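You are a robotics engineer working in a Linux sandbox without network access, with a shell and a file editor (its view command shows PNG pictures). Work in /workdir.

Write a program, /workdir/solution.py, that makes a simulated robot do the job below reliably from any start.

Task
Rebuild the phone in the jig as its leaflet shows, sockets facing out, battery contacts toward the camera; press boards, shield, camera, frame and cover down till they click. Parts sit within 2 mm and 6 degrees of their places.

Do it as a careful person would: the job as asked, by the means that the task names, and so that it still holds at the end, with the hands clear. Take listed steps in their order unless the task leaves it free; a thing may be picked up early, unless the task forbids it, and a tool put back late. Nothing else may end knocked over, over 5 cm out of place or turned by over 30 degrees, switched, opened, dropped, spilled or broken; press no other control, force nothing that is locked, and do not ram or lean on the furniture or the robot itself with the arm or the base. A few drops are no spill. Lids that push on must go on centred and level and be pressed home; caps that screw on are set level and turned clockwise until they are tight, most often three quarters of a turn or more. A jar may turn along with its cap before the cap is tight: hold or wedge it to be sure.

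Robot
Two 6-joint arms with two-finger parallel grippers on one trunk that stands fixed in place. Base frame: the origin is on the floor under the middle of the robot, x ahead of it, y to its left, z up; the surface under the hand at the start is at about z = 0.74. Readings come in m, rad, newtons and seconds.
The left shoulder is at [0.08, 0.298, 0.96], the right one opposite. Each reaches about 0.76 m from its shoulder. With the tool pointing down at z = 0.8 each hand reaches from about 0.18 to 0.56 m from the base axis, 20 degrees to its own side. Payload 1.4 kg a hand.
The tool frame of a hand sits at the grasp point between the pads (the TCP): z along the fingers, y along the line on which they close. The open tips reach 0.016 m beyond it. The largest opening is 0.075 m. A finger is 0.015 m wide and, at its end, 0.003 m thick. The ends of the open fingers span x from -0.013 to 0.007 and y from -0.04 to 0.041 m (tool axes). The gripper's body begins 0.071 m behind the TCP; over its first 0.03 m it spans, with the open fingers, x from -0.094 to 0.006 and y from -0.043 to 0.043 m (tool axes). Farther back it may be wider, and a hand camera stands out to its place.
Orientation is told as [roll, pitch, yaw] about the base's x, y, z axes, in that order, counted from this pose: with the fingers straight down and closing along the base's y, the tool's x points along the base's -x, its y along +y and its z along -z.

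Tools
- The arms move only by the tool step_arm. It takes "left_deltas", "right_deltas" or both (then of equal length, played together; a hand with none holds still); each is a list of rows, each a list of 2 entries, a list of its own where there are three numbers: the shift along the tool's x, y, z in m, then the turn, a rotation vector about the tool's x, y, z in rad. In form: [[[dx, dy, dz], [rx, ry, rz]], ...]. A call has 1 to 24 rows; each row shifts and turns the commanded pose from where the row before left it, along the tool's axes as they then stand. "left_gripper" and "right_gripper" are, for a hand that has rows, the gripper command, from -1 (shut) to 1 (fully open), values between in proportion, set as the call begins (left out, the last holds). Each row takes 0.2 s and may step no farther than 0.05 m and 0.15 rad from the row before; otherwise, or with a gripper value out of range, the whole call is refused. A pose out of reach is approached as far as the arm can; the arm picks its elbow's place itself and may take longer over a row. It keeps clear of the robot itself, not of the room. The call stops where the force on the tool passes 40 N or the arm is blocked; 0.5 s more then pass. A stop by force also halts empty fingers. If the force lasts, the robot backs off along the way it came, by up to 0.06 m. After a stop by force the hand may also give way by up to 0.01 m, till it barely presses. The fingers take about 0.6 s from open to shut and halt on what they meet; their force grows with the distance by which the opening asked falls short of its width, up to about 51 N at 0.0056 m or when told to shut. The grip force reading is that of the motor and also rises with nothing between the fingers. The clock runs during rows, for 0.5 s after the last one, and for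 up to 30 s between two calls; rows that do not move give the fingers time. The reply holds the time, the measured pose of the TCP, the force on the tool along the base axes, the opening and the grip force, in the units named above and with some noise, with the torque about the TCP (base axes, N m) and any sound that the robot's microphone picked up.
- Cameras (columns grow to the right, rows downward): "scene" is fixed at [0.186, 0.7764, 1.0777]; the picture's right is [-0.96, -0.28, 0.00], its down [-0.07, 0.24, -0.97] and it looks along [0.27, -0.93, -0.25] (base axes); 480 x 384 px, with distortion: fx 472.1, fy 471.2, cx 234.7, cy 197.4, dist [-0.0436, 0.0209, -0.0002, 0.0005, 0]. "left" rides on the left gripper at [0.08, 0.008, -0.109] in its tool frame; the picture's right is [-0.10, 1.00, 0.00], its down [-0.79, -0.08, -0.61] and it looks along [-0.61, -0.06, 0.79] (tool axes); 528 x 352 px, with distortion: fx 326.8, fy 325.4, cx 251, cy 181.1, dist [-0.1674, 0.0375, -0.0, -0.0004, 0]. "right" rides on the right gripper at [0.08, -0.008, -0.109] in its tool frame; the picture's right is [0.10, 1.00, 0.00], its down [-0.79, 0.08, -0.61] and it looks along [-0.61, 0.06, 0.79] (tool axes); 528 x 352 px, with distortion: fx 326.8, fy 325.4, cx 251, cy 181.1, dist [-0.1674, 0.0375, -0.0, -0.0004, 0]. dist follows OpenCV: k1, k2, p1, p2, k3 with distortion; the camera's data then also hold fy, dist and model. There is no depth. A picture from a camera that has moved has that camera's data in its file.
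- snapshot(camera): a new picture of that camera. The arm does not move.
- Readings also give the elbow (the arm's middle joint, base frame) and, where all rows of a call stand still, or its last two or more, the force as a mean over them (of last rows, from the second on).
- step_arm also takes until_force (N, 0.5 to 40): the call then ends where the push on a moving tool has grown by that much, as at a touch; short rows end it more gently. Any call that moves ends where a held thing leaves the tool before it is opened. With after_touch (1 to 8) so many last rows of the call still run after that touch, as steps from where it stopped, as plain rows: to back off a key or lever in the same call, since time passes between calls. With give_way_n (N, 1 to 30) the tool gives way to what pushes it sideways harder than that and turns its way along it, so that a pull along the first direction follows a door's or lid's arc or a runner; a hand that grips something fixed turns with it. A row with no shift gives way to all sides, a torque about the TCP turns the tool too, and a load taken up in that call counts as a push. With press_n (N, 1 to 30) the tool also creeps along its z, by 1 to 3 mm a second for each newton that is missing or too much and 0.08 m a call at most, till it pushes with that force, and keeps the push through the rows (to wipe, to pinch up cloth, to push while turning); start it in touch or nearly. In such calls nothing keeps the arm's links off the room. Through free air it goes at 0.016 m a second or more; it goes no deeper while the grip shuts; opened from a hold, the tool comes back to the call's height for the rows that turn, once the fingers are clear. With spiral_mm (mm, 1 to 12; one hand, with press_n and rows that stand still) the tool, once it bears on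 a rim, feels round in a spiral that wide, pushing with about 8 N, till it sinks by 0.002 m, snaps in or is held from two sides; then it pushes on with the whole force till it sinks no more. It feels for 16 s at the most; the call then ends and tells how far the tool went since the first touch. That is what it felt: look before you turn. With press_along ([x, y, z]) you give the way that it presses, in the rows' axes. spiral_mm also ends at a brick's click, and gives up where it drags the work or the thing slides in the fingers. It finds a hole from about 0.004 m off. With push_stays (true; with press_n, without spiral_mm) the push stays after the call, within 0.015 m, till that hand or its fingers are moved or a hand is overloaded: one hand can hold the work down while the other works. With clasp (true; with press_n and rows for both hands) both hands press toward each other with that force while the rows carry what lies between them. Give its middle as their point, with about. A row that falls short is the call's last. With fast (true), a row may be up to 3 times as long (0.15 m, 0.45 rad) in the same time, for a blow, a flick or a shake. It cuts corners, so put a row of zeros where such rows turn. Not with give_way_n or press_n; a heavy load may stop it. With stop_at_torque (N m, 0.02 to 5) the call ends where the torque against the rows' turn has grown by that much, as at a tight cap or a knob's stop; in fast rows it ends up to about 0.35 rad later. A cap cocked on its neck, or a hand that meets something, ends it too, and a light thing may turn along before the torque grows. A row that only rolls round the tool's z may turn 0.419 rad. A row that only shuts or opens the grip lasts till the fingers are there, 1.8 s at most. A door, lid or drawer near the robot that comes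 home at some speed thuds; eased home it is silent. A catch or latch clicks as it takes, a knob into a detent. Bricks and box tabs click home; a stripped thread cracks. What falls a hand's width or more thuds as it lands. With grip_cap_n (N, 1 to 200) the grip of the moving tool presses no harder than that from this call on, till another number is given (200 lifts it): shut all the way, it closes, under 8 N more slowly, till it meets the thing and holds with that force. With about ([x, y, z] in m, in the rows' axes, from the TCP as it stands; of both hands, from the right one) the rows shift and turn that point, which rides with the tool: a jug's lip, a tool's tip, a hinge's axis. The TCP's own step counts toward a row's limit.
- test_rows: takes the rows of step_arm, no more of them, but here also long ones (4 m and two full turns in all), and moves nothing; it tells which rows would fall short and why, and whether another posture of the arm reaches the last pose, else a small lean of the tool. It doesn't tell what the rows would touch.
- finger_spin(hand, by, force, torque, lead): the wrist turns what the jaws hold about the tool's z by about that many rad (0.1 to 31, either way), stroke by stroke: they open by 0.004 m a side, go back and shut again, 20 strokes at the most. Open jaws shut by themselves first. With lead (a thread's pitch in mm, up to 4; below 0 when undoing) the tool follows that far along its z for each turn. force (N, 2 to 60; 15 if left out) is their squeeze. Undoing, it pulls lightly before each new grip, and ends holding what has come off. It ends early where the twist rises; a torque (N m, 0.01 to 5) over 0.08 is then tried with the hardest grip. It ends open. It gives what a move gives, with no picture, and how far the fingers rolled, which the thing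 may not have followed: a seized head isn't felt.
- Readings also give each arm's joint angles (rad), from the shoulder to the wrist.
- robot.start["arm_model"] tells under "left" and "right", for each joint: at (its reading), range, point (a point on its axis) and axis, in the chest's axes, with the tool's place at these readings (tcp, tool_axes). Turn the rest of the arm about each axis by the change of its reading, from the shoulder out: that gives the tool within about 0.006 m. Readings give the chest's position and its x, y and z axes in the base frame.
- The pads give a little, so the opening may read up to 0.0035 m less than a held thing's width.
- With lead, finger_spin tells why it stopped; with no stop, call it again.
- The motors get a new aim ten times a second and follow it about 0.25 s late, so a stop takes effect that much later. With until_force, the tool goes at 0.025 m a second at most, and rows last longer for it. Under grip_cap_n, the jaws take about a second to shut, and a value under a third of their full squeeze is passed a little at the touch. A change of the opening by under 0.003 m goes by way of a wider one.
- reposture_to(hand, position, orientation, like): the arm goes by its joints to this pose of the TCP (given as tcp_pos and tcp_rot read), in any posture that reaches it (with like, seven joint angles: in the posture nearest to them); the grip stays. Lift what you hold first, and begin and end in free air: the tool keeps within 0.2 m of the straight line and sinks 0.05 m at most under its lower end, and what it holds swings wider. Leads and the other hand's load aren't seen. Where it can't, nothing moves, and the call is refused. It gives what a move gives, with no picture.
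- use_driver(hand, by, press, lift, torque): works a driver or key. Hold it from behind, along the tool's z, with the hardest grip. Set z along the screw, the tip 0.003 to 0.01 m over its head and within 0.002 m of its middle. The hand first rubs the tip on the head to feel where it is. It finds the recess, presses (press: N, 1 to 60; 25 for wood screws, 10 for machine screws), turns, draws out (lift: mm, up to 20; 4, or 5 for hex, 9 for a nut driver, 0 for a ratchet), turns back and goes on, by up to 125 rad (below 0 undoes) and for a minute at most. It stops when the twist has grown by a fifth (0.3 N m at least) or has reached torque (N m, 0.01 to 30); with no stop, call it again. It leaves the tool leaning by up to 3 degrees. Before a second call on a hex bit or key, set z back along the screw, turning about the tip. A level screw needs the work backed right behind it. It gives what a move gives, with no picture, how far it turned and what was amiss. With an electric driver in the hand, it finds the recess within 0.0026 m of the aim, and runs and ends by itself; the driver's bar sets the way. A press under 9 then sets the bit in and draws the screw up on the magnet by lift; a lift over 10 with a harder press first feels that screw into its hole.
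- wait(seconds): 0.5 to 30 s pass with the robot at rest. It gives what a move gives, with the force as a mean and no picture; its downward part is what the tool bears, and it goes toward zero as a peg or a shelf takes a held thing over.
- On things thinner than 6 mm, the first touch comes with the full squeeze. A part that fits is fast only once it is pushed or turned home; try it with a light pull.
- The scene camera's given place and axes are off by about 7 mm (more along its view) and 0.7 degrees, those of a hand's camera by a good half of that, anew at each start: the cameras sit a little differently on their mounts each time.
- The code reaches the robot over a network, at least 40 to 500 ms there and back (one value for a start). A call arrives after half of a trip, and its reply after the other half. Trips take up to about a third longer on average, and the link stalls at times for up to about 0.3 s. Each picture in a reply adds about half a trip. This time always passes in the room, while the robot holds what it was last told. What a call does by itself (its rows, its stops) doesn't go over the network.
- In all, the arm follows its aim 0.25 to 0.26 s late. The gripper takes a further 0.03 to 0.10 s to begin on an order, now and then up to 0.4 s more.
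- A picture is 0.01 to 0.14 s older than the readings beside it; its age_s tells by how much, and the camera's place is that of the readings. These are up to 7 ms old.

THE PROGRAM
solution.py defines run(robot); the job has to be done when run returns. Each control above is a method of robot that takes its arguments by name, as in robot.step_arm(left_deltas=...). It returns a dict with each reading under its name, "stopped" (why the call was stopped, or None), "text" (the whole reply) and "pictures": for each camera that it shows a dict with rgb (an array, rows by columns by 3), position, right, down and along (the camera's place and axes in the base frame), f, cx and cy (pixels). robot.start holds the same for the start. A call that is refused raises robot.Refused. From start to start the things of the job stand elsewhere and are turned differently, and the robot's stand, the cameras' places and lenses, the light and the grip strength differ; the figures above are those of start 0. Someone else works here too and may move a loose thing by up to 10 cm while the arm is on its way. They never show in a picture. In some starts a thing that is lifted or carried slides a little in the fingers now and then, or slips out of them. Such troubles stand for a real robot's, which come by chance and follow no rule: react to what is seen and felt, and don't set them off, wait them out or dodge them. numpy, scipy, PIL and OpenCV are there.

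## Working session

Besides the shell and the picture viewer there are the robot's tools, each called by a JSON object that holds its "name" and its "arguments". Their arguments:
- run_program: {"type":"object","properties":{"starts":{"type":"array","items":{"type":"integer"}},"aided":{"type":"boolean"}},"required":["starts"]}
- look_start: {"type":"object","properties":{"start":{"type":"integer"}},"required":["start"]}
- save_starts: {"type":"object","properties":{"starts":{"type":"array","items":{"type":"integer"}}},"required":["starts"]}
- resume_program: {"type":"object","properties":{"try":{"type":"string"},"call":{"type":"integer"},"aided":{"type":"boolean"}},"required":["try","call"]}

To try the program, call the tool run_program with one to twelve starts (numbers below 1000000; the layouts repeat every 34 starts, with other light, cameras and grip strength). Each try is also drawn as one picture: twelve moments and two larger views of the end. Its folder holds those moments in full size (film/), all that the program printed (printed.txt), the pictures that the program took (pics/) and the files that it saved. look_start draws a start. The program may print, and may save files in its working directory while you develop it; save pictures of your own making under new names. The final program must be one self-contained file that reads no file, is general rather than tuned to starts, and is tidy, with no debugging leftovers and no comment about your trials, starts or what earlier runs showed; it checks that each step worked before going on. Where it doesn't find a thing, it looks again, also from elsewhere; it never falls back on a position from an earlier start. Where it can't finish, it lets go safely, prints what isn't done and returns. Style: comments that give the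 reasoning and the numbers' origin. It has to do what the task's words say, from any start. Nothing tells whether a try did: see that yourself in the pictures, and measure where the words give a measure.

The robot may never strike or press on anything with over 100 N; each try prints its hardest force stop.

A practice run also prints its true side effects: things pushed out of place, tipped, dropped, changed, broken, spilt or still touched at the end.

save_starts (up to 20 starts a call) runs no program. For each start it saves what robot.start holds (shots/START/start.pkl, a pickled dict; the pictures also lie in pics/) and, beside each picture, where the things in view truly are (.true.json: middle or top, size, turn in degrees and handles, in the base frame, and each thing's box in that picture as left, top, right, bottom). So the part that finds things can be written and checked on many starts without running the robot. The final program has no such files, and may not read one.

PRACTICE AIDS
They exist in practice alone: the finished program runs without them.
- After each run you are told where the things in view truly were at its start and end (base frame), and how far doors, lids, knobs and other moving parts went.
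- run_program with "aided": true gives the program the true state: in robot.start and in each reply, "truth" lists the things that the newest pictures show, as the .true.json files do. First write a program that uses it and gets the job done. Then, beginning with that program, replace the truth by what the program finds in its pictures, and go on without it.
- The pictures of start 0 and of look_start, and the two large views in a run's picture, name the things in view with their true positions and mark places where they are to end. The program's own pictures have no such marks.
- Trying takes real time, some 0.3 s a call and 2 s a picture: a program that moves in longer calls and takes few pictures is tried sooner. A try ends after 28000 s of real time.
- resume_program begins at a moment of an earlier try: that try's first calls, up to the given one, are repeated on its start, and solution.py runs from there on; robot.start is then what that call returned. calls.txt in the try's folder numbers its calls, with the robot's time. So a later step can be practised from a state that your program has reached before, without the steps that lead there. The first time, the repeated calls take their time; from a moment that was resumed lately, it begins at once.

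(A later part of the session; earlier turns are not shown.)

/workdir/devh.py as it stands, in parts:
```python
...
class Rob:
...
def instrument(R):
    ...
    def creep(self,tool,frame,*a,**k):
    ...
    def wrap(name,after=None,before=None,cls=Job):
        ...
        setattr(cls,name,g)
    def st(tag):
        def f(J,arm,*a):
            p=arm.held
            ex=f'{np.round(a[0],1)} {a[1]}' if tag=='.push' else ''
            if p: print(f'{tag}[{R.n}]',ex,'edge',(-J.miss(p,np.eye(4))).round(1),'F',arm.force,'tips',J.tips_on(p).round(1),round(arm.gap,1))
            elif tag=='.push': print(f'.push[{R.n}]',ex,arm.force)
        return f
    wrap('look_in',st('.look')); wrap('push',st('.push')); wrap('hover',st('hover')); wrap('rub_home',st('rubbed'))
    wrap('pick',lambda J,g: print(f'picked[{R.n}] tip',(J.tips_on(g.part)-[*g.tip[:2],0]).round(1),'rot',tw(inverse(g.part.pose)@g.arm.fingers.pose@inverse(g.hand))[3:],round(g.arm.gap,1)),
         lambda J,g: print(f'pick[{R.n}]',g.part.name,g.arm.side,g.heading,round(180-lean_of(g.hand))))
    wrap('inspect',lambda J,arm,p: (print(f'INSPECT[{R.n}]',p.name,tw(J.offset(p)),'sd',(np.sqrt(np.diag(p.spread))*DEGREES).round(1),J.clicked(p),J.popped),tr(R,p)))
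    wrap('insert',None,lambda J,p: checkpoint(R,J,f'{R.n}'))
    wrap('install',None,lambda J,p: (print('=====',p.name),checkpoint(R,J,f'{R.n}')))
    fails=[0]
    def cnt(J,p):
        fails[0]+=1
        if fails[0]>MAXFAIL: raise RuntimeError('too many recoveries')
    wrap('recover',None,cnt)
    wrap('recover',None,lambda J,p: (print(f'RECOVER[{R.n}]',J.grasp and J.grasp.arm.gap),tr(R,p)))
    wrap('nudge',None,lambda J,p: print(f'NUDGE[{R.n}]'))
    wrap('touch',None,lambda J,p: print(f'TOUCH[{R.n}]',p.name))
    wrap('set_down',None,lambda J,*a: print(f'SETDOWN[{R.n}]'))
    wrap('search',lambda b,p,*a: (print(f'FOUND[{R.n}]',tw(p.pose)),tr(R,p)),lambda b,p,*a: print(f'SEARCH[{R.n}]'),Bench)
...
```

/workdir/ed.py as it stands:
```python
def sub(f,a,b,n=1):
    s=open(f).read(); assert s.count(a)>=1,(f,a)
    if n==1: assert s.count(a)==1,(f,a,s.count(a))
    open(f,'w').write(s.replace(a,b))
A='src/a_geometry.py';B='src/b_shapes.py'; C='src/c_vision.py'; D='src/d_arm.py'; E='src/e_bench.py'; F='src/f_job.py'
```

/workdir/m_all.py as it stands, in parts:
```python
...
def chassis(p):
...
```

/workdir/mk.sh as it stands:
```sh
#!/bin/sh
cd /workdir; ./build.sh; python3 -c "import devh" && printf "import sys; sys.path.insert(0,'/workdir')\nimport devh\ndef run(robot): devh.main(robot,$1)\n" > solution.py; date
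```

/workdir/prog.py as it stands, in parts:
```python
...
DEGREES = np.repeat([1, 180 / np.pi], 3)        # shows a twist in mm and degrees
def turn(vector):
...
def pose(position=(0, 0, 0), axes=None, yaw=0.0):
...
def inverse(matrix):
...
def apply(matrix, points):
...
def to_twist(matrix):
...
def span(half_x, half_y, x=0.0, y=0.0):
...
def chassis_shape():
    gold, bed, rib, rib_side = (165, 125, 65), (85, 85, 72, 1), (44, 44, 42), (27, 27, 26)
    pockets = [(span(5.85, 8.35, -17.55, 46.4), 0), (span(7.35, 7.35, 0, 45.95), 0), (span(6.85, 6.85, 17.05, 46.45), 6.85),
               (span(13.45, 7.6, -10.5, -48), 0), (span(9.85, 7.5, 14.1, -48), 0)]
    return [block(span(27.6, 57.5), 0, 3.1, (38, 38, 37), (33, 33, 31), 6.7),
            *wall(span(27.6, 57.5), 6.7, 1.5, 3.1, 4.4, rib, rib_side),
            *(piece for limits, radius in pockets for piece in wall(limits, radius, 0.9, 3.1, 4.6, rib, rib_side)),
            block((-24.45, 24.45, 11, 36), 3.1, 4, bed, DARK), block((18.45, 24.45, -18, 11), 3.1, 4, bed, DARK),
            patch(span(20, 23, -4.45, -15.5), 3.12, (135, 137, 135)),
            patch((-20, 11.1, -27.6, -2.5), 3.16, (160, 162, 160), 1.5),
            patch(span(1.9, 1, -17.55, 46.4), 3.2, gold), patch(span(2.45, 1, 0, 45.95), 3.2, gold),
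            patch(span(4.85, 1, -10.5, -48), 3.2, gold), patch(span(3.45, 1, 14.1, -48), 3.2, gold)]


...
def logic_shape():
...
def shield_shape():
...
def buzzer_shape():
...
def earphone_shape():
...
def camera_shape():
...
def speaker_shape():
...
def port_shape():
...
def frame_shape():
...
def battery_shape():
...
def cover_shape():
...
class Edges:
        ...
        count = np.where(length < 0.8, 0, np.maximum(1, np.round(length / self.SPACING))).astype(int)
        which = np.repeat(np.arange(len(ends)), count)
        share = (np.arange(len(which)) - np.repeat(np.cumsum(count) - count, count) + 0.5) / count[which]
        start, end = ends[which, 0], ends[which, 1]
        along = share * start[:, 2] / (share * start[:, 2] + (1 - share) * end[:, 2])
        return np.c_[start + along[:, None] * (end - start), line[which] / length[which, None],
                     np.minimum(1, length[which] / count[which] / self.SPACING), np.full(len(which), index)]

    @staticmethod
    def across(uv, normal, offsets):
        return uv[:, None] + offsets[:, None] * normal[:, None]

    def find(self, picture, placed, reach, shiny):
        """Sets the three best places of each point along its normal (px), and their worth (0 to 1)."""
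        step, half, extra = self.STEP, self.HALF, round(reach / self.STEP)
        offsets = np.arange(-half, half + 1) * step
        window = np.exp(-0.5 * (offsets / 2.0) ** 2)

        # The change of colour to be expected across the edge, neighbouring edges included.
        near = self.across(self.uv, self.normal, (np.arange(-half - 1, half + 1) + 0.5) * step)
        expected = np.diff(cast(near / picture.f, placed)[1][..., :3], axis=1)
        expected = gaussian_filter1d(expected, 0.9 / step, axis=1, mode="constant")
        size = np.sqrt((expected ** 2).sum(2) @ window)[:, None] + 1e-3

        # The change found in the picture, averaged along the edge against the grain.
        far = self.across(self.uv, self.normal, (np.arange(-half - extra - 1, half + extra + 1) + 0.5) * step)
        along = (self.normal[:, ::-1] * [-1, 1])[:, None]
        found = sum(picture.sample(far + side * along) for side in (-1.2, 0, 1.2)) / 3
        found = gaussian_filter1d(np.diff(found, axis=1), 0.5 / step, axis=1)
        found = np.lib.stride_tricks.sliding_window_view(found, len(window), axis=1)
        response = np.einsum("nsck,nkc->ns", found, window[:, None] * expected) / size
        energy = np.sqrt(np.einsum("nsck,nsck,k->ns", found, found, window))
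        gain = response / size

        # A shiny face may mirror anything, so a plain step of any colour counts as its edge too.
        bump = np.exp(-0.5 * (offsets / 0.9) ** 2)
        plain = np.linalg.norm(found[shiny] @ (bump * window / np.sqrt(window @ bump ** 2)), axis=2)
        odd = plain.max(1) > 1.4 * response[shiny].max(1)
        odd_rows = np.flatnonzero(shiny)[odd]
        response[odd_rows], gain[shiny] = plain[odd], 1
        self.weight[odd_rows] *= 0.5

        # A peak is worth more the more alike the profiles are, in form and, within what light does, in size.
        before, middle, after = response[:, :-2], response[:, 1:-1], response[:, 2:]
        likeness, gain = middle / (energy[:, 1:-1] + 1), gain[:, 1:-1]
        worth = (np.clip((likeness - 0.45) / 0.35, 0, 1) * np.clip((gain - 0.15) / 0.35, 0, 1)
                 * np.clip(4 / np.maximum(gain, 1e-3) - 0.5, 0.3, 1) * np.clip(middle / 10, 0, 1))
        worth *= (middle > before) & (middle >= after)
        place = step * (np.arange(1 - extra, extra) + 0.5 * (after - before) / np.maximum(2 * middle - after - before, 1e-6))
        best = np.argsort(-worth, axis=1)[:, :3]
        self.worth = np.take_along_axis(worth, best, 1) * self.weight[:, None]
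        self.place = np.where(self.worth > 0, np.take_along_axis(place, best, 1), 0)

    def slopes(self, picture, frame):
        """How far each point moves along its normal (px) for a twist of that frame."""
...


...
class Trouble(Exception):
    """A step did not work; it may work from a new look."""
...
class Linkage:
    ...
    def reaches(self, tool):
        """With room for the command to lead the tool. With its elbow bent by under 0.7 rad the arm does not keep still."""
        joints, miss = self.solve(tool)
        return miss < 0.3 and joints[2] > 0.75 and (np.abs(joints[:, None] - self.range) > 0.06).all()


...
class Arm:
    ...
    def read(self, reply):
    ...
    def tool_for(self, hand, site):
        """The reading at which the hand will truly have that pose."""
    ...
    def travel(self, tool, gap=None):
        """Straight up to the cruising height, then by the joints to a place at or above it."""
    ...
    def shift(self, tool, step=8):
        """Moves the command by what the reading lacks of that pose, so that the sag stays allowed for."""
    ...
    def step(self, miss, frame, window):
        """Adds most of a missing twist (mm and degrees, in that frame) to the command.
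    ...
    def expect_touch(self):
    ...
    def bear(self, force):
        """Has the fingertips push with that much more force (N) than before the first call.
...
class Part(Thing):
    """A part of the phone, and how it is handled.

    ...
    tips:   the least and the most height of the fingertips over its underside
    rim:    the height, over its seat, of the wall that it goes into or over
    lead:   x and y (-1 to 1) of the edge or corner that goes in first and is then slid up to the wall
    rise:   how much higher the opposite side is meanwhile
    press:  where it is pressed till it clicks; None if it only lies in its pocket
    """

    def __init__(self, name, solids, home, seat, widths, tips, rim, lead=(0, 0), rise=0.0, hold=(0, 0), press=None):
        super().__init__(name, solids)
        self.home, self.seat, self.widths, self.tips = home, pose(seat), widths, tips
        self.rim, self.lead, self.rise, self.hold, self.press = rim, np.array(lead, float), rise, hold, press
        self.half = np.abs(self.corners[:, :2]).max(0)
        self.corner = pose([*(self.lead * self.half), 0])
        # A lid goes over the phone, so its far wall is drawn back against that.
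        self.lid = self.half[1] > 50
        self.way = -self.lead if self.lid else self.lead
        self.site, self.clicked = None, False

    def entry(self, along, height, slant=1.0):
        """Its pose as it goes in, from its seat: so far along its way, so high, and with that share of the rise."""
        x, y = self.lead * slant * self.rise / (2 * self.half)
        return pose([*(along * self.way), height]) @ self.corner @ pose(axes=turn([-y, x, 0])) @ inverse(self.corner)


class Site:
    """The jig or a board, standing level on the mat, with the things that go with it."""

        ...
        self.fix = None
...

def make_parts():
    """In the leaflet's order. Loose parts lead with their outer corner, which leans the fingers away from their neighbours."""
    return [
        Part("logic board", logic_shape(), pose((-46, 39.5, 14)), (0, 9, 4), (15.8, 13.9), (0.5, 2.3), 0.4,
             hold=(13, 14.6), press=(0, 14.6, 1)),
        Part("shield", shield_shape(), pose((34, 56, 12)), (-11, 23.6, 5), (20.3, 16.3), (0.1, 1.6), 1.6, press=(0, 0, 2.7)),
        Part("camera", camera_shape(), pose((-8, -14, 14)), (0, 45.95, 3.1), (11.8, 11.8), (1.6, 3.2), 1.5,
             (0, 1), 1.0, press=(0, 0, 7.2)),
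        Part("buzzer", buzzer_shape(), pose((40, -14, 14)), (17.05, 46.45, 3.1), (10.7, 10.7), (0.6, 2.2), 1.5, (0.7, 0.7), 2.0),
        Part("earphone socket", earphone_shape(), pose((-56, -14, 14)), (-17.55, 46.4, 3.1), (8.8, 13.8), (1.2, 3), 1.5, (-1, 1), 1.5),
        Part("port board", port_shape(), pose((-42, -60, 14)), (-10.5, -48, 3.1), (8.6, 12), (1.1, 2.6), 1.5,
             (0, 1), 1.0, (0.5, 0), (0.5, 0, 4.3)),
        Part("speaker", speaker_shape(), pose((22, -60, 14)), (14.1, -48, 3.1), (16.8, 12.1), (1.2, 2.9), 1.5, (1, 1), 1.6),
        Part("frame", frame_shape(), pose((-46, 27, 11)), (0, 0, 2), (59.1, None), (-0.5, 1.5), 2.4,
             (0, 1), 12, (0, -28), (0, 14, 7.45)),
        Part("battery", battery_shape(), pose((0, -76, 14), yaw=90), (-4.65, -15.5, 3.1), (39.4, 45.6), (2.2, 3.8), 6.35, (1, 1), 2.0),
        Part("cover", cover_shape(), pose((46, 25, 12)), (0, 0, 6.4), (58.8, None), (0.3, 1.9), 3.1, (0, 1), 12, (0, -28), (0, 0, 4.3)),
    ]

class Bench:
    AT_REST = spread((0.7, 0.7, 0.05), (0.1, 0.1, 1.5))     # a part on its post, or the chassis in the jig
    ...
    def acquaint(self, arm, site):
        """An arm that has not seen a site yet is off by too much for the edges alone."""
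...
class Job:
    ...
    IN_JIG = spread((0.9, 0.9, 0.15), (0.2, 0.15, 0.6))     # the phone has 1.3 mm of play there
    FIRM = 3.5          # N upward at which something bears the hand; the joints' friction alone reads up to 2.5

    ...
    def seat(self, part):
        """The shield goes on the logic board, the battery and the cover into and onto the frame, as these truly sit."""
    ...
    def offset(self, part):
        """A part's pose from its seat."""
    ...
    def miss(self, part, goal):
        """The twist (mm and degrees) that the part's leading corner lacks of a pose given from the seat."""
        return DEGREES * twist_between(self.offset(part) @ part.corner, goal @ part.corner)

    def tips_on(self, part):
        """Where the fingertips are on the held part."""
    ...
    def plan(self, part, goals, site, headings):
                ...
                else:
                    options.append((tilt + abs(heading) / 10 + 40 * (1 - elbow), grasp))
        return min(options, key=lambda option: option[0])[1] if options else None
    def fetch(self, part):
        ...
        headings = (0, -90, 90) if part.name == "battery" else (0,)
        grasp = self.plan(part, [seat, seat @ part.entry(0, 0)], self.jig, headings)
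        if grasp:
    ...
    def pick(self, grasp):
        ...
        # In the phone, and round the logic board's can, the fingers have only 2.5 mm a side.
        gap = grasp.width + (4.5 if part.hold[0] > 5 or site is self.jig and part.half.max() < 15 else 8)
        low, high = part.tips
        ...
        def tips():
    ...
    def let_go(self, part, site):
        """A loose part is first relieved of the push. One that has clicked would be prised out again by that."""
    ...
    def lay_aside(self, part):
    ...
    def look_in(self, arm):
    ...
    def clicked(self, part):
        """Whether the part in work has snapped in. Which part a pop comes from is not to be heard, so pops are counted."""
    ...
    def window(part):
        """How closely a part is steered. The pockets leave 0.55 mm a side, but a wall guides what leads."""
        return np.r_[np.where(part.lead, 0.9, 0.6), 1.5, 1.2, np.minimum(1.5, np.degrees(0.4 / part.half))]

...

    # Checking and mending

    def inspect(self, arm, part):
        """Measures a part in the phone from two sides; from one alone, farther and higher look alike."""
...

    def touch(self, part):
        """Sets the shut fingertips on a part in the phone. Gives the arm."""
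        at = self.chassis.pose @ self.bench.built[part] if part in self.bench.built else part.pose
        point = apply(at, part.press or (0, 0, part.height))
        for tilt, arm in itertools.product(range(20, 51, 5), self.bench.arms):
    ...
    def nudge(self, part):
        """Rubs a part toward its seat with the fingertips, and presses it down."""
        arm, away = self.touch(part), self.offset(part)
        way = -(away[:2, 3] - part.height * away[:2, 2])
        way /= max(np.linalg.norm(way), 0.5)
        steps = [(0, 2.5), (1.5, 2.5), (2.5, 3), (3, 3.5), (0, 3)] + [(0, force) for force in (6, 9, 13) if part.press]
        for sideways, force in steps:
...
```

```bash
cd /workdir; grep -v '^$\|^ look\|creep\|weigh' runs/033*/printed.txt | cut -c1-230
```

```text
 sight[3] left jig True (array([532.,  42., 764.]), -89.3)
 sight[3] left white board True (array([452., 234., 740.]), -119.6)
 sight[3] left grey board True (array([ 500., -132.,  740.]), -118.5)
===== buzzer
pick[3] buzzer left 0 30
picked[16] tip [-0.2 -0.4  1.1] rot [-0.6 -0.2 -0.3] 9.5
.ck 16 t=28.1 real=38
.look[18]  edge [-3.4  1.8 46.4  0.6  0.3 -0.7] F [-7.6  5.1 -0.6] tips [-0.1 -0.5  1. ] 9.5
.look[22]  edge [-1.3  0.6  9.5 -0.4  0.6  0.6] F [ 1.3  0.5 -0.6] tips [-0.1 -0.5  1. ] 9.5
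.look[33]  edge [-0.6 -2.   2.  -1.1  1.2  0.1] F [-5.5  2.9  0. ] tips [-0.1 -0.5  1.1] 9.5
.look[37]  edge [ 0.1 -0.2  4.2 -0.7  1.2  0.1] F [-3.   2.7 -1. ] tips [-0.1 -0.6  1. ] 9.5
hover[37]  edge [ 0.1 -0.2  4.2 -0.7  1.2  0.1] F [-3.   2.7 -1. ] tips [-0.1 -0.6  1. ] 9.5
  steer[47] (0.1 -0.2 4.2|-2.7 -3.0 -1.0) (1.4 1.6 5.6|4.7 6.2 -0.8) (0.9 0.8 2.0|-2.4 -3.4 -0.2) (1.0 1.0 2.0|2.9 2.9 -0.3) (-0.4 -1.1 1.3|-4.4 -5.3 -0.1) (0.2 -1.1 1.5|-2.8 -4.0 0.5) (0.2 -1.2 1.5|-2.2 -3.2 -0.6) (0.6 0.5 2.0|-1
.look[48]  edge [ 0.3  0.5  2.1 -0.2  1.1  0.7] F [ 1.1 -1.  -0.1] tips [-0.1 -0.6  1.1] 9.5
   TRUTH[48] buzzer xy [-0.1  0.5] yaw 1.0 tilt 1 [0.769, 0.774] chassis [0.523, 0.048, 0.767] -90.0
dir (1, 0)
  steer[53] (0.3 0.5 2.1|1.0 1.1 -0.1) (0.4 0.6 1.6|0.2 0.1 0.6) (0.2 0.4 1.2|-2.0 -2.6 1.4) (0.4 0.5 0.7|-1.5 -3.0 1.1) (1.3 1.1 1.1|1.1 1.2 3.6) (0.5 0.5 0.5|-3.4 -4.8 0.9)
.look[54]  edge [ 0.  -0.1  1.  -0.2  1.2  0.3] F [-4.8  3.3  0.9] tips [-0.1 -0.6  1.1] 9.5
   TRUTH[54] buzzer xy [-0.1  0.5] yaw 1.0 tilt 1 [0.768, 0.773] chassis [0.523, 0.048, 0.767] -90.0
dir (0, 1)
  steer[59] (0.0 -0.1 1.0|-3.4 -4.8 0.9) (0.4 0.2 1.0|-1.0 -1.0 5.9) (0.4 0.1 1.1|-0.9 -0.1 3.9) (0.2 -0.1 1.0|-1.7 -2.8 1.4) (0.5 -0.3 0.6|-2.3 -4.5 3.9) (0.5 0.0 0.8|-2.5 -4.5 3.2)
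.look[60]  edge [-0.  -0.1  1.  -0.3  1.3 -0. ] F [-4.5  2.4  3.2] tips [-0.1 -0.6  1.1] 9.5
   TRUTH[60] buzzer xy [-0.1  0.5] yaw 0.0 tilt 1 [0.768, 0.773] chassis [0.523, 0.048, 0.767] -90.0
dir (-1, 0)
  steer[65] (-0.0 -0.1 1.0|-2.5 -4.5 3.2) (-0.0 -0.1 1.2|-1.7 -3.0 4.0) (-0.3 -0.2 1.1|-4.4 -5.6 2.2) (-0.2 0.0 1.0|-3.0 -6.5 3.6) (-0.5 -0.1 1.1|-1.9 -4.2 2.0) (-0.3 0.0 1.2|-1.4 -3.7 4.0)
.look[66]  edge [-0.1  0.1  1.  -0.4  1.5 -0.1] F [-3.7  1.4  4. ] tips [-0.1 -0.7  1.1] 9.5
   TRUTH[66] buzzer xy [-0.1  0.5] yaw 0.0 tilt 1 [0.768, 0.773] chassis [0.523, 0.048, 0.767] -90.0
dir (0, -1)
  steer[71] (-0.1 0.1 1.0|-1.4 -3.7 4.0) (-0.1 0.5 1.1|1.6 -0.6 3.7) (-0.1 0.4 1.0|-1.2 -2.0 4.4) (-0.2 0.7 1.2|2.4 2.3 5.0) (-0.2 0.0 0.5|-4.5 -6.2 3.0) (-0.2 0.1 0.7|-1.4 -2.9 1.3)
.look[72]  edge [-0.   0.   1.  -0.2  1.3  0.1] F [-2.9  1.4  1.3] tips [-0.1 -0.7  1.1] 9.5
   TRUTH[72] buzzer xy [-0.1  0.5] yaw 1.0 tilt 1 [0.768, 0.773] chassis [0.523, 0.048, 0.767] -90.0
dir (1, 0)
  steer[77] (-0.0 0.0 1.0|-1.4 -2.9 1.3) (0.1 0.1 1.0|-0.7 -1.6 3.4) (0.4 0.2 1.2|3.2 2.4 2.8) (0.0 0.2 1.2|-2.3 -2.5 4.3) (0.2 -0.2 0.9|-5.3 -8.5 2.5) (0.4 0.3 1.3|2.9 2.8 3.5)
.look[78]  edge [-0.   0.   0.9 -0.2  1.3  0.6] F [ 2.8 -2.9  3.5] tips [-0.1 -0.7  1.1] 9.5
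   TRUTH[78] buzzer xy [-0.1  0.5] yaw 1.0 tilt 1 [0.768, 0.773] chassis [0.523, 0.048, 0.767] -90.0
dir (0, 1)
  steer[83] (-0.0 0.0 0.9|2.9 2.8 3.5) (-0.0 -0.2 0.5|0.3 -0.9 4.6) (-0.0 -0.3 0.4|-1.5 -2.6 3.9) (0.2 -0.3 0.7|0.1 -0.3 2.9) (0.3 -0.4 0.4|-1.8 -3.9 3.7) (0.0 -0.5 0.3|-4.5 -6.5 2.9)
.look[84]  edge [-0.   0.   0.9 -0.1  1.5  0.4] F [-6.6  4.4  2.9] tips [-0.1 -0.8  1.2] 9.5
   TRUTH[84] buzzer xy [-0.1  0.5] yaw 1.0 tilt 1 [0.768, 0.773] chassis [0.523, 0.048, 0.767] -90.0
dir (-1, 0)
  steer[89] (-0.0 0.0 0.9|-4.5 -6.5 2.9) (-0.1 0.3 1.0|-1.8 -5.2 5.1) (-0.1 0.2 0.9|-2.5 -6.8 5.3) (-0.3 0.5 1.3|-0.1 -1.7 6.2) (-0.5 0.3 1.4|-2.0 -4.3 3.5) (-0.4 0.4 1.1|-1.8 -3.6 4.6)
.look[90]  edge [-0.   0.1  0.9  0.3  1.7 -0.1] F [-3.6  1.8  4.6] tips [-0.1 -0.8  1.2] 9.5
   TRUTH[90] buzzer xy [-0.1  0.5] yaw 1.0 tilt 1 [0.768, 0.773] chassis [0.523, 0.048, 0.767] -90.0
dir (0, -1)
  steer[95] (-0.0 0.1 0.9|-1.8 -3.6 4.6) (0.4 0.4 1.5|3.3 5.0 5.6) (-0.0 0.3 1.3|2.1 1.9 4.8) (0.0 -0.0 1.2|-1.1 -1.0 2.8) (0.2 0.3 1.6|4.1 5.5 4.5) (-0.0 -0.2 0.9|-0.9 -0.5 3.7)
.look[96]  edge [ 0.   0.   0.9  0.7  1.6 -0.2] F [-0.5  0.9  3.7] tips [-0.1 -0.8  1.2] 9.5
   TRUTH[96] buzzer xy [-0.1  0.5] yaw 1.0 tilt 1 [0.768, 0.773] chassis [0.523, 0.048, 0.767] -90.0
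dir (0, 0)
  steer[96] (0.0 0.0 0.9|-0.9 -0.5 3.7)
.look[97]  edge [ 0.   0.1  0.9  0.9  1.7 -0.3] F [-0.5  0.9  3.7] tips [-0.1 -0.9  1.2] 9.5
   TRUTH[97] buzzer xy [-0.1  0.5] yaw 1.0 tilt 1 [0.768, 0.773] chassis [0.523, 0.048, 0.767] -90.0
INSPECT[104] buzzer [ 0.2  0.2  0.9  1.5 -0.1 -0.3] sd [0.2 0.2 0.2 0.8 0.9 1. ] False 0
   TRUTH[104] buzzer xy [-0.1  0.5] yaw 1.0 tilt 1 [0.768, 0.773] chassis [0.523, 0.048, 0.767] -90.0
===== earphone socket
pick[104] earphone socket left 0 25
picked[128] tip [0.1 0.  1.7] rot [ 0.5 -0.1  0. ] 7.7
.ck 128 t=122.7 real=193
.look[130]  edge [ 0.6  0.  50.6  0.1 -0.7 -0.7] F [-7.1  4.3 -1.9] tips [ 0.  -0.   1.7] 7.7
.look[133]  edge [-1.2  0.4 11.2 -0.1  0.3  0.4] F [-6.4  4.6  0.2] tips [-0.  -0.   1.8] 7.7
.look[144]  edge [-0.2 -0.3  2.9 -0.6  0.6  0.2] F [ 2.9 -1.1 -0.3] tips [-0.1 -0.   1.8] 7.7
hover[144]  edge [-0.2 -0.3  2.9 -0.6  0.6  0.2] F [ 2.9 -1.1 -0.3] tips [-0.1 -0.   1.8] 7.7
  steer[154] (-0.2 -0.3 2.9|1.1 2.9 -0.3) (-0.6 -0.4 2.6|-0.4 -0.1 0.2) (-0.2 0.0 2.8|0.4 0.7 -0.1) (0.3 1.1 2.6|-1.1 -0.6 1.0) (0.6 1.6 1.6|2.9 5.6 1.1) (0.5 1.1 1.2|-2.0 -3.6 1.2) (0.5 1.2 1.2|-3.0 -2.8 1.2) (0.6 1.4 1.5|1.1 3.6
.look[155]  edge [1.  1.3 1.8 0.5 0.5 0.4] F [ 4.2 -2.1  2.2] tips [-0.1 -0.   1.8] 7.7
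   TRUTH[155] earphone socket xy [0.6 0.6] yaw 1.0 tilt 0 [0.769, 0.774] chassis [0.523, 0.048, 0.767] -90.0
dir (1, 0)
  steer[160] (1.0 1.3 1.8|2.2 4.2 2.2) (0.2 -0.9 1.2|0.9 1.3 0.5) (0.2 -1.0 0.9|-1.5 -1.2 1.5) (0.7 -0.5 -0.5|-1.7 -4.2 1.7) (0.8 -0.5 -0.3|-0.9 0.3 1.1) (1.3 -0.4 0.0|1.6 3.1 -0.0)
.look[161]  edge [ 0.4 -0.2  0.   0.3  0.4  0.4] F [ 3.1 -1.6  0. ] tips [-0.1 -0.1  1.8] 7.7
   TRUTH[161] earphone socket xy [ 0.6 -0.4] yaw 1.0 tilt 0 [0.767, 0.772] chassis [0.523, 0.048, 0.767] -90.0
dir (0, 1)
  steer[166] (0.4 -0.2 0.0|1.6 3.1 -0.0) (0.3 -0.3 -0.2|-0.6 -0.5 0.9) (-0.1 -0.2 -0.4|0.3 1.7 1.7) (0.2 -0.2 -0.8|-4.1 -5.0 1.8) (0.2 -0.0 -0.8|-2.7 -6.1 1.9) (0.6 0.9 -0.3|2.3 4.9 5.4)
.look[167]  edge [ 0.5  0.5 -0.   0.1  0.6  0.3] F [ 4.9 -2.2  5.4] tips [-0.1 -0.1  1.8] 7.7
   TRUTH[167] earphone socket xy [ 0.6 -0.4] yaw 0.0 tilt 0 [0.767, 0.772] chassis [0.523, 0.048, 0.767] -90.0
dir (-1, 0)
  steer[172] (0.5 0.5 -0.0|2.3 4.9 5.4) (0.1 -0.1 -0.3|-2.4 -4.3 2.0) (0.2 0.4 -0.3|0.0 0.4 1.4) (0.0 0.5 -0.5|0.3 -1.7 3.6) (0.1 0.6 -0.5|1.0 1.3 4.4) (-0.1 0.9 -0.1|2.3 4.3 3.0)
.look[173]  edge [ 0.5  0.5  0.   0.6  0.6 -0.1] F [ 4.3 -2.2  3. ] tips [-0.1 -0.1  1.8] 7.7
   TRUTH[173] earphone socket xy [0.6 0.6] yaw 0.0 tilt 0 [0.767, 0.772] chassis [0.523, 0.048, 0.767] -90.0
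dir (0, -1)
  steer[178] (0.5 0.5 0.0|2.3 4.3 3.0) (0.4 0.2 -0.1|1.1 1.3 3.6) (0.4 0.5 0.2|2.9 5.5 3.8) (0.0 -0.4 -0.2|-2.1 -3.6 1.2) (0.4 -0.4 -0.1|-0.2 -0.4 1.4) (0.6 -0.2 -0.1|1.9 3.6 4.2)
.look[179]  edge [ 0.3  0.1 -0.   0.8  0.4 -0.1] F [ 3.6 -1.9  4.2] tips [-0.1 -0.1  1.8] 7.7
   TRUTH[179] earphone socket xy [0.6 0.6] yaw 0.0 tilt 0 [0.767, 0.772] chassis [0.523, 0.048, 0.767] -90.0
dir (1, 0)
  steer[184] (0.3 0.1 -0.0|1.9 3.6 4.2) (0.2 0.1 -0.2|0.7 2.7 3.4) (0.2 -0.0 -0.4|-0.8 -1.7 3.6) (0.4 -0.2 -0.1|-1.5 -1.5 2.2) (0.3 -0.3 -0.4|-2.3 -3.3 2.2) (0.9 -0.4 -0.4|-1.4 -2.1 2.4)
.look[185]  edge [ 0.4  0.1 -0.   0.7  0.2  0.3] F [-2.1  1.4  2.4] tips [-0.1 -0.2  1.8] 7.7
   TRUTH[185] earphone socket xy [0.6 0.6] yaw 0.0 tilt 0 [0.767, 0.772] chassis [0.523, 0.048, 0.767] -90.0
dir (0, 1)
  steer[190] (0.4 0.1 -0.0|-1.4 -2.1 2.4) (0.2 0.1 -0.1|-1.0 -3.7 3.2) (0.1 0.4 -0.0|0.2 -0.5 3.1) (0.0 0.5 0.2|-0.5 -1.8 2.8) (0.1 0.5 -0.0|-1.9 -2.9 3.7) (0.1 0.7 0.0|-2.3 -5.2 3.2)
.look[191]  edge [ 0.4  0.2 -0.   0.6  0.1  0.2] F [-5.2  2.3  3.2] tips [-0.1 -0.2  1.9] 7.7
   TRUTH[191] earphone socket xy [0.6 0.6] yaw 0.0 tilt 0 [0.767, 0.772] chassis [0.523, 0.048, 0.767] -90.0
dir (-1, 0)
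  steer[196] (0.4 0.2 -0.0|-2.3 -5.2 3.2) (0.2 0.2 -0.1|-2.3 -5.9 2.6) (0.2 0.6 -0.2|0.3 0.1 3.6) (-0.2 0.8 -0.2|0.0 -1.2 3.1) (-0.2 0.8 -0.2|1.5 0.8 2.9) (-0.6 0.9 -0.5|-1.6 -3.3 3.4)
.look[197]  edge [ 0.4  0.5 -0.   0.4 -0.  -0.2] F [-3.3  1.6  3.4] tips [-0.1 -0.2  1.9] 7.7
   TRUTH[197] earphone socket xy [0.6 0.6] yaw 0.0 tilt 0 [0.767, 0.772] chassis [0.523, 0.048, 0.767] -90.0
dir (0, -1)
  steer[202] (0.4 0.5 -0.0|-1.6 -3.3 3.4) (0.5 0.7 0.3|2.2 2.7 4.8) (0.8 0.5 0.5|3.3 4.6 3.3) (0.5 0.2 0.0|-1.4 -3.7 2.8) (0.4 0.3 0.2|0.9 -0.0 3.3) (0.6 0.6 0.7|3.0 4.0 2.7)
.look[203]  edge [ 0.4  0.5  0.   0.4 -0.1 -0.4] F [ 4.  -3.   2.7] tips [-0.1 -0.3  1.9] 7.7
   TRUTH[203] earphone socket xy [0.6 0.6] yaw 0.0 tilt 0 [0.767, 0.772] chassis [0.523, 0.048, 0.767] -90.0
dir (0, 0)
  steer[208] (0.4 0.5 0.0|3.0 4.0 2.7) (0.7 -0.2 -0.8|-2.7 -5.8 3.4) (0.1 -0.2 -0.6|-2.3 -5.2 1.2) (0.4 -0.4 -0.6|-2.1 -3.9 3.0) (0.5 -0.3 -0.6|-1.3 -3.5 2.7) (0.5 -0.3 -0.8|-1.3 -3.6 3.7)
.look[209]  edge [ 0.4  0.5 -0.   0.1 -0.2 -0.4] F [-3.6  1.3  3.7] tips [-0.1 -0.3  1.9] 7.7
   TRUTH[209] earphone socket xy [0.6 0.6] yaw 0.0 tilt 0 [0.767, 0.772] chassis [0.523, 0.048, 0.767] -90.0
INSPECT[216] earphone socket [ 0.5  0.5  0.1 -0.1 -0.   0.2] sd [0.2 0.2 0.1 0.7 0.9 1.1] False 0
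   TRUTH[216] earphone socket xy [0.6 0.6] yaw 0.0 tilt 0 [0.767, 0.772] chassis [0.523, 0.048, 0.767] -90.0
END calls 216 real 328
```

```bash
cd /workdir; python3 - <<'EOF'
from ed import *
s=open(E).read()
a=s.index('    rim:    the height'); b=s.index('class Site:')
s=s[:a]+'''    rim:    the height, over its seat, of the wall that it goes into or over
    press:  where it is pressed till it clicks; None if it only lies in its pocket
    """

    def __init__(self, name, solids, home, seat, widths, tips, rim, hold=(0, 0), press=None):
        super().__init__(name, solids)
        self.home, self.seat, self.widths, self.tips = home, pose(seat), widths, tips
        self.rim, self.hold, self.press = rim, hold, press
        self.half = np.abs(self.corners[:, :2]).max(0)
        # A lid is hooked over the phone's far end and then shut, so it is steered by its far edge; the others by their middle.
        self.lid = self.half[1] > 50
        self.lead = pose([0, self.half[1] * self.lid, 0])
        self.site, self.clicked = None, False

    def entry(self, height, beyond=0.0, slant=1.0):
        """Its pose on the way in, from its seat. A lid may lie beyond that, with its near end up by a share of 0.1 rad."""
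        return pose([0, beyond * self.lid, height]) @ self.lead @ pose(axes=turn([-0.1 * slant * self.lid, 0, 0])) @ inverse(self.lead)


'''+s[b:]
a=s.index('def make_parts'); b=s.index('class Bench:')
s=s[:a]+'''def make_parts():
    """In the leaflet's order."""
    return [
        Part("logic board", logic_shape(), pose((-46, 39.5, 14)), (0, 9, 4), (15.8, 13.9), (0.5, 2.3), 0.4, (13, 14.6), (0, 14.6, 1)),
        Part("shield", shield_shape(), pose((34, 56, 12)), (-11, 23.6, 5), (20.3, 16.3), (0.1, 1.6), 1.6, press=(0, 0, 2.7)),
        Part("camera", camera_shape(), pose((-8, -14, 14)), (0.2, 46.2, 3.1), (11.8, 11.8), (1.7, 3.3), 1.8, press=(0, 0, 7.2)),
        Part("buzzer", buzzer_shape(), pose((40, -14, 14)), (17.1, 46.5, 4), (10.7, 10.7), (0.7, 2.3), 0.9),
        Part("earphone socket", earphone_shape(), pose((-56, -14, 14)), (-17.15, 46.6, 3.1), (8.8, 13.8), (1.3, 3), 1.8),
        Part("port board", port_shape(), pose((-42, -60, 14)), (-10.5, -48, 3.1), (8.6, 12), (1.1, 2.6), 1.8, (0.5, 0), (0.5, 0, 4.3)),
        Part("speaker", speaker_shape(), pose((22, -60, 14)), (14.1, -48, 3.1), (16.8, 12.1), (1.3, 3), 2.0),
        Part("frame", frame_shape(), pose((-46, 27, 11)), (0, 0, 2), (59.1, None), (-0.5, 1.5), 2.4, (0, -28), (0, 14, 7.45)),
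        Part("battery", battery_shape(), pose((0, -76, 14), yaw=90), (-4.65, -15.5, 3.1), (39.4, 45.6), (2.2, 3.8), 6.35),
        Part("cover", cover_shape(), pose((46, 25, 12)), (0, 0, 6.4), (58.8, None), (0.3, 1.9), 3.1, (0, -28), (0, 0, 4.3)),
    ]


'''+s[b:]
open(E,'w').write(s)
sub(B,'span(5.85, 8.35, -17.55, 46.4)','span(5.85, 8.35, -17.3, 46.5)')

s=open(F).read()
s=s.replace('part.corner,','part.lead,').replace('part.corner)','part.lead)').replace("the part's leading corner lacks","the part's lead lacks")
s=s.replace('seat @ part.entry(0, 0)','seat @ part.entry(0)')
a=s.index('    @staticmethod\n    def window'); b=s.index('    # Checking and mending')
s=s[:a]+'''    @staticmethod
    def window(part):
        """How closely a part is steered: the pockets' bevelled rims take it in from about 0.6 mm off."""
        return np.r_[0.6, 0.9 if part.lid else 0.6, 1.5, 1.2, np.minimum(1.5, np.degrees(0.4 / part.half))]

    def hover(self, arm, part):
        """Brings the part to 3 mm over the rim. Gives False if it has slid too far in the fingers."""
        def target(height):
            hand = self.seat(part) @ part.entry(height, self.BEYOND) @ inverse(part.pose) @ arm.fingers.pose
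            return arm.tool_for(hand, self.jig)

        def well_held():
            slid = DEGREES * to_twist(inverse(part.pose) @ arm.fingers.pose @ inverse(self.grasp.hand))
            return (self.tips_on(part)[2] > part.tips[0] - 1 and np.abs(slid[3:]).max() < 12
                    and arm.linkage.reaches(pose([-12, 0, 0]) @ target(0)))

        self.bench.acquaint(arm, self.jig)
        if not well_held():
            return False
        arm.travel(target(45))
        self.look_in(arm)
        if not well_held():
            return False
        arm.shift(target(part.rim + 14))
        arm.creep(target(part.rim + 8), self.seat(part) @ part.lead, (1.5, 2, 2, 2, 2, 2))
        self.look_in(arm)
        window = self.window(part) * [1.3, 1.6, 1.3, 1, 1, 1]
        for _ in range(5):
            if not well_held():
                return False
            arm.creep(target(part.rim + 2.5), self.seat(part) @ part.lead, window)
            self.look_in(arm)
            if self.clicked(part) or (np.abs(self.miss(part, part.entry(part.rim + 2.5, self.BEYOND))) < 1.5 * window).all():
                return True
        raise Trouble(f"the {part.name} does not come to rest over its place")

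    def steer(self, arm, part, goal, steps, firm=FIRM):
        """Steers the held part toward a pose and looks. It goes down only by about 1 mm a step, and only till something bears it."""
        arm.expect_touch()
        window = self.window(part) * [0.6, 0.6, 0.3, 0.7, 1, 1]
        for _ in range(steps):
            miss, borne = self.miss(part, goal), arm.force[2]
            # A reading below 0 tells that the joints' friction has to be turned round first, at about 0.3 N a mm.
            miss[2] = np.clip(miss[2], 1.5 * min(borne, 0) - 1.3, 0)
            if borne > firm:
                miss[2:5] = [borne > firm + 2, 0, 0]
            if self.clicked(part) or (np.abs(miss) < window).all():
                break
            arm.step(miss, self.seat(part) @ part.lead, window)
        if not self.clicked(part):
            self.look_in(arm)

    def rub_in(self, arm, part):
        """Rubs the level part over the rim till it has sunk into its pocket, or as far as the fingers let it."""
        sunk = max(0.45, 0.4 * part.rim, part.rim - self.tips_on(part)[2] + 0.4)
        for turns in range(14):
            at = self.offset(part)[:3, 3]
            aside = np.abs(at[:2]).max()
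            if self.clicked(part) or at[2] < sunk and aside < 0.6 + 0.3 * (part.rim - at[2]) + 0.03 * turns:
                return
            if aside > 5:
                break
            depth = 1.5 if aside < 0.8 else 0.4
            self.steer(arm, part, pose([0, 0, min(at[2], part.rim) - depth]), 5, self.FIRM + 0.2 * turns)
        raise Trouble(f"the {part.name} does not go in")

    def hook_on(self, arm, part):
        """Lowers a lid's far wall behind the phone and draws it back, so that the round corners centre it. Then shuts it."""
        self.steer(arm, part, part.entry(part.rim - 2, self.BEYOND), 14)
        for turns in range(7):
            x, y, z = -self.miss(part, np.eye(4))[:3]
            low = z < part.rim - 0.6
            if self.clicked(part) or y < 0.7 and abs(x) < 0.55 + 0.1 * turns and (low or turns > 2):
                break
            if y < -2.5 or abs(x) > 4 or turns == 6:
                raise Trouble(f"the {part.name} does not go on")
            # A wall that is not yet below the rim would pass over it, so it is only brought near.
            self.steer(arm, part, part.entry(part.rim - 2, -1.6 if low else 0.8), 6, self.FIRM + 0.4 * turns)
        for slant, height in ((0.4, 0.3), (0, -0.3), (0, -1)):
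            self.steer(arm, part, part.entry(height, -1, slant), 6)

    def push(self, arm, sideways, down):
        arm.bear(self.chassis.pose[:3, :3] @ [*sideways, -down])

    def insert(self, part):
        arm = self.grasp.arm
        if not self.hover(arm, part):
            return self.lay_aside(part)
        (self.hook_on if part.lid else self.rub_in)(arm, part)
        # It is pressed while the fingers still keep it from turning.
        for force in (1.5, 3, 5, 8):
            if part.press and not self.clicked(part):
                self.push(arm, (0, 0), force)
        self.let_go(part, self.jig)
        self.inspect(arm, part)

'''+s[b:]
s=s.replace('''    FIRM = 3.5 ''','''    BEYOND = 3.5        # mm by which a lid starts beyond the phone, where the round corners leave it room sideways
    FIRM = 3.5 ''')
s=s.replace('''    def touch(self, part):
        """Sets the shut fingertips on a part in the phone. Gives the arm."""''','''    def touch(self, part, aside=(0, 0)):
        """Sets the shut fingertips on a part in the phone. Gives the arm."""''')
s=s.replace("point = apply(at, part.press or (0, 0, part.height))","point = apply(at, part.press or (*aside, part.height))")
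s=s.replace('''        """Rubs a part toward its seat with the fingertips, and presses it down."""
        arm, away = self.touch(part), self.offset(part)
''','''        """Rubs a part toward its seat with the fingertips, and presses it down; a loose one on its higher side."""
        away = self.offset(part)
        arm = self.touch(part, 0.45 * part.half * away[2, :2] / max(np.linalg.norm(away[2, :2]), 0.05))
''')
s=s.replace("(3, 3.5), (0, 3)] +","(3, 3.5), (0, 4.5)] +")
s=s.replace("gap = grasp.width + (4.5 if part.hold[0] > 5 or site is self.jig and part.half.max() < 15 else 8)","gap = grasp.width + (4 if site is self.jig and part.half.max() < 15 else 4.5 if part.hold[0] > 5 else 8)")
s=s.replace("options.append((tilt + abs(heading) / 10 + 40 * (1 - elbow), grasp))","options.append((tilt + abs(heading) / 10 + 40 * (1 - elbow) + 150 * max(0, 0.78 - elbow), grasp))")
open(F,'w').write(s)
sub(D,"joints[2] > 0.75","joints[2] > 0.6")
s=open('devh.py').read()
s=s.replace("wrap('rub_home',st('rubbed'))","wrap('rub_in',st('rubbed')); wrap('hook_on',st('hooked'))").replace("wrap('touch',None,lambda J,p:","wrap('touch',None,lambda J,p,*a:")
open('devh.py','w').write(s)
EOF
grep -n "\.way\|\.rise\|\.corner\b" src/*.py; ./mk.sh ""
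```

```text
src/c_vision.py:265:        self.corner = np.array([limits[0], limits[2]], float)
src/c_vision.py:298:            middle = self.corner + self.cell * (np.array([column, row]) + side / 2)
src/c_vision.py:303:                found.append((score, pose([*(self.corner + self.cell * (np.array(cell) + [column, row])), foot], yaw=yaw)))
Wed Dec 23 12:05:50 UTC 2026
```

{"name": "run_program", "arguments": {"starts": [35], "aided": true}}

```text
start 35: the program ran to its end; ended at 735 s after 745 calls; force stops 0; side effects: none; picture: runs/034_start35/film.png
truly, at the start (base frame, m): blue earphone socket middle [0.425, 0.201, 0.756], turned -64.0 degrees; round gold buzzer motor middle [0.467, 0.115, 0.756], turned -64.0 degrees; black ringer speaker middle [0.418, 0.111, 0.756], turned -64.0 degrees; slim black battery middle [0.452, -0.156, 0.757], turned -9.0 degrees; teal logic board middle [0.477, 0.215, 0.756], turned -64.0 degrees; silver shield cover middle [0.527, 0.151, 0.753], turned -64.0 degrees; square camera module middle [0.446, 0.158, 0.758], turned -64.0 degrees; green port board middle [0.39, 0.168, 0.756], turned -64.0 degrees; white middle frame middle [0.561, -0.127, 0.755], turned -99.0 degrees; red back cover middle [0.544, -0.217, 0.755], turned -99.0 degrees; white parts board middle [0.462, 0.157, 0.747], turned -64.0 degrees; cracked display middle [0.453, 0.403, 0.756], turned -90.0 degrees; black spares board middle [0.453, 0.403, 0.747], turned -90.0 degrees; stripped grey chassis middle [0.523, -0.002, 0.767], turned -90.0 degrees; grey parts board middle [0.527, -0.168, 0.749], turned -99.0 degrees; red scrap tray middle [0.578, 0.388, 0.75], turned -90.0 degrees
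truly, at the end (base frame, m): square camera module middle [0.569, -0.002, 0.771], turned -90.0 degrees; white middle frame middle [0.523, -0.002, 0.77], turned -90.0 degrees; red back cover middle [0.523, -0.002, 0.773], turned -90.0 degrees; cracked display middle [0.453, 0.403, 0.756], turned -90.0 degrees; black spares board middle [0.453, 0.403, 0.747], turned -90.0 degrees; white parts board middle [0.462, 0.157, 0.747], turned -64.0 degrees; grey parts board middle [0.527, -0.168, 0.749], turned -99.0 degrees; red scrap tray middle [0.578, 0.388, 0.75], turned -90.0 degrees
```

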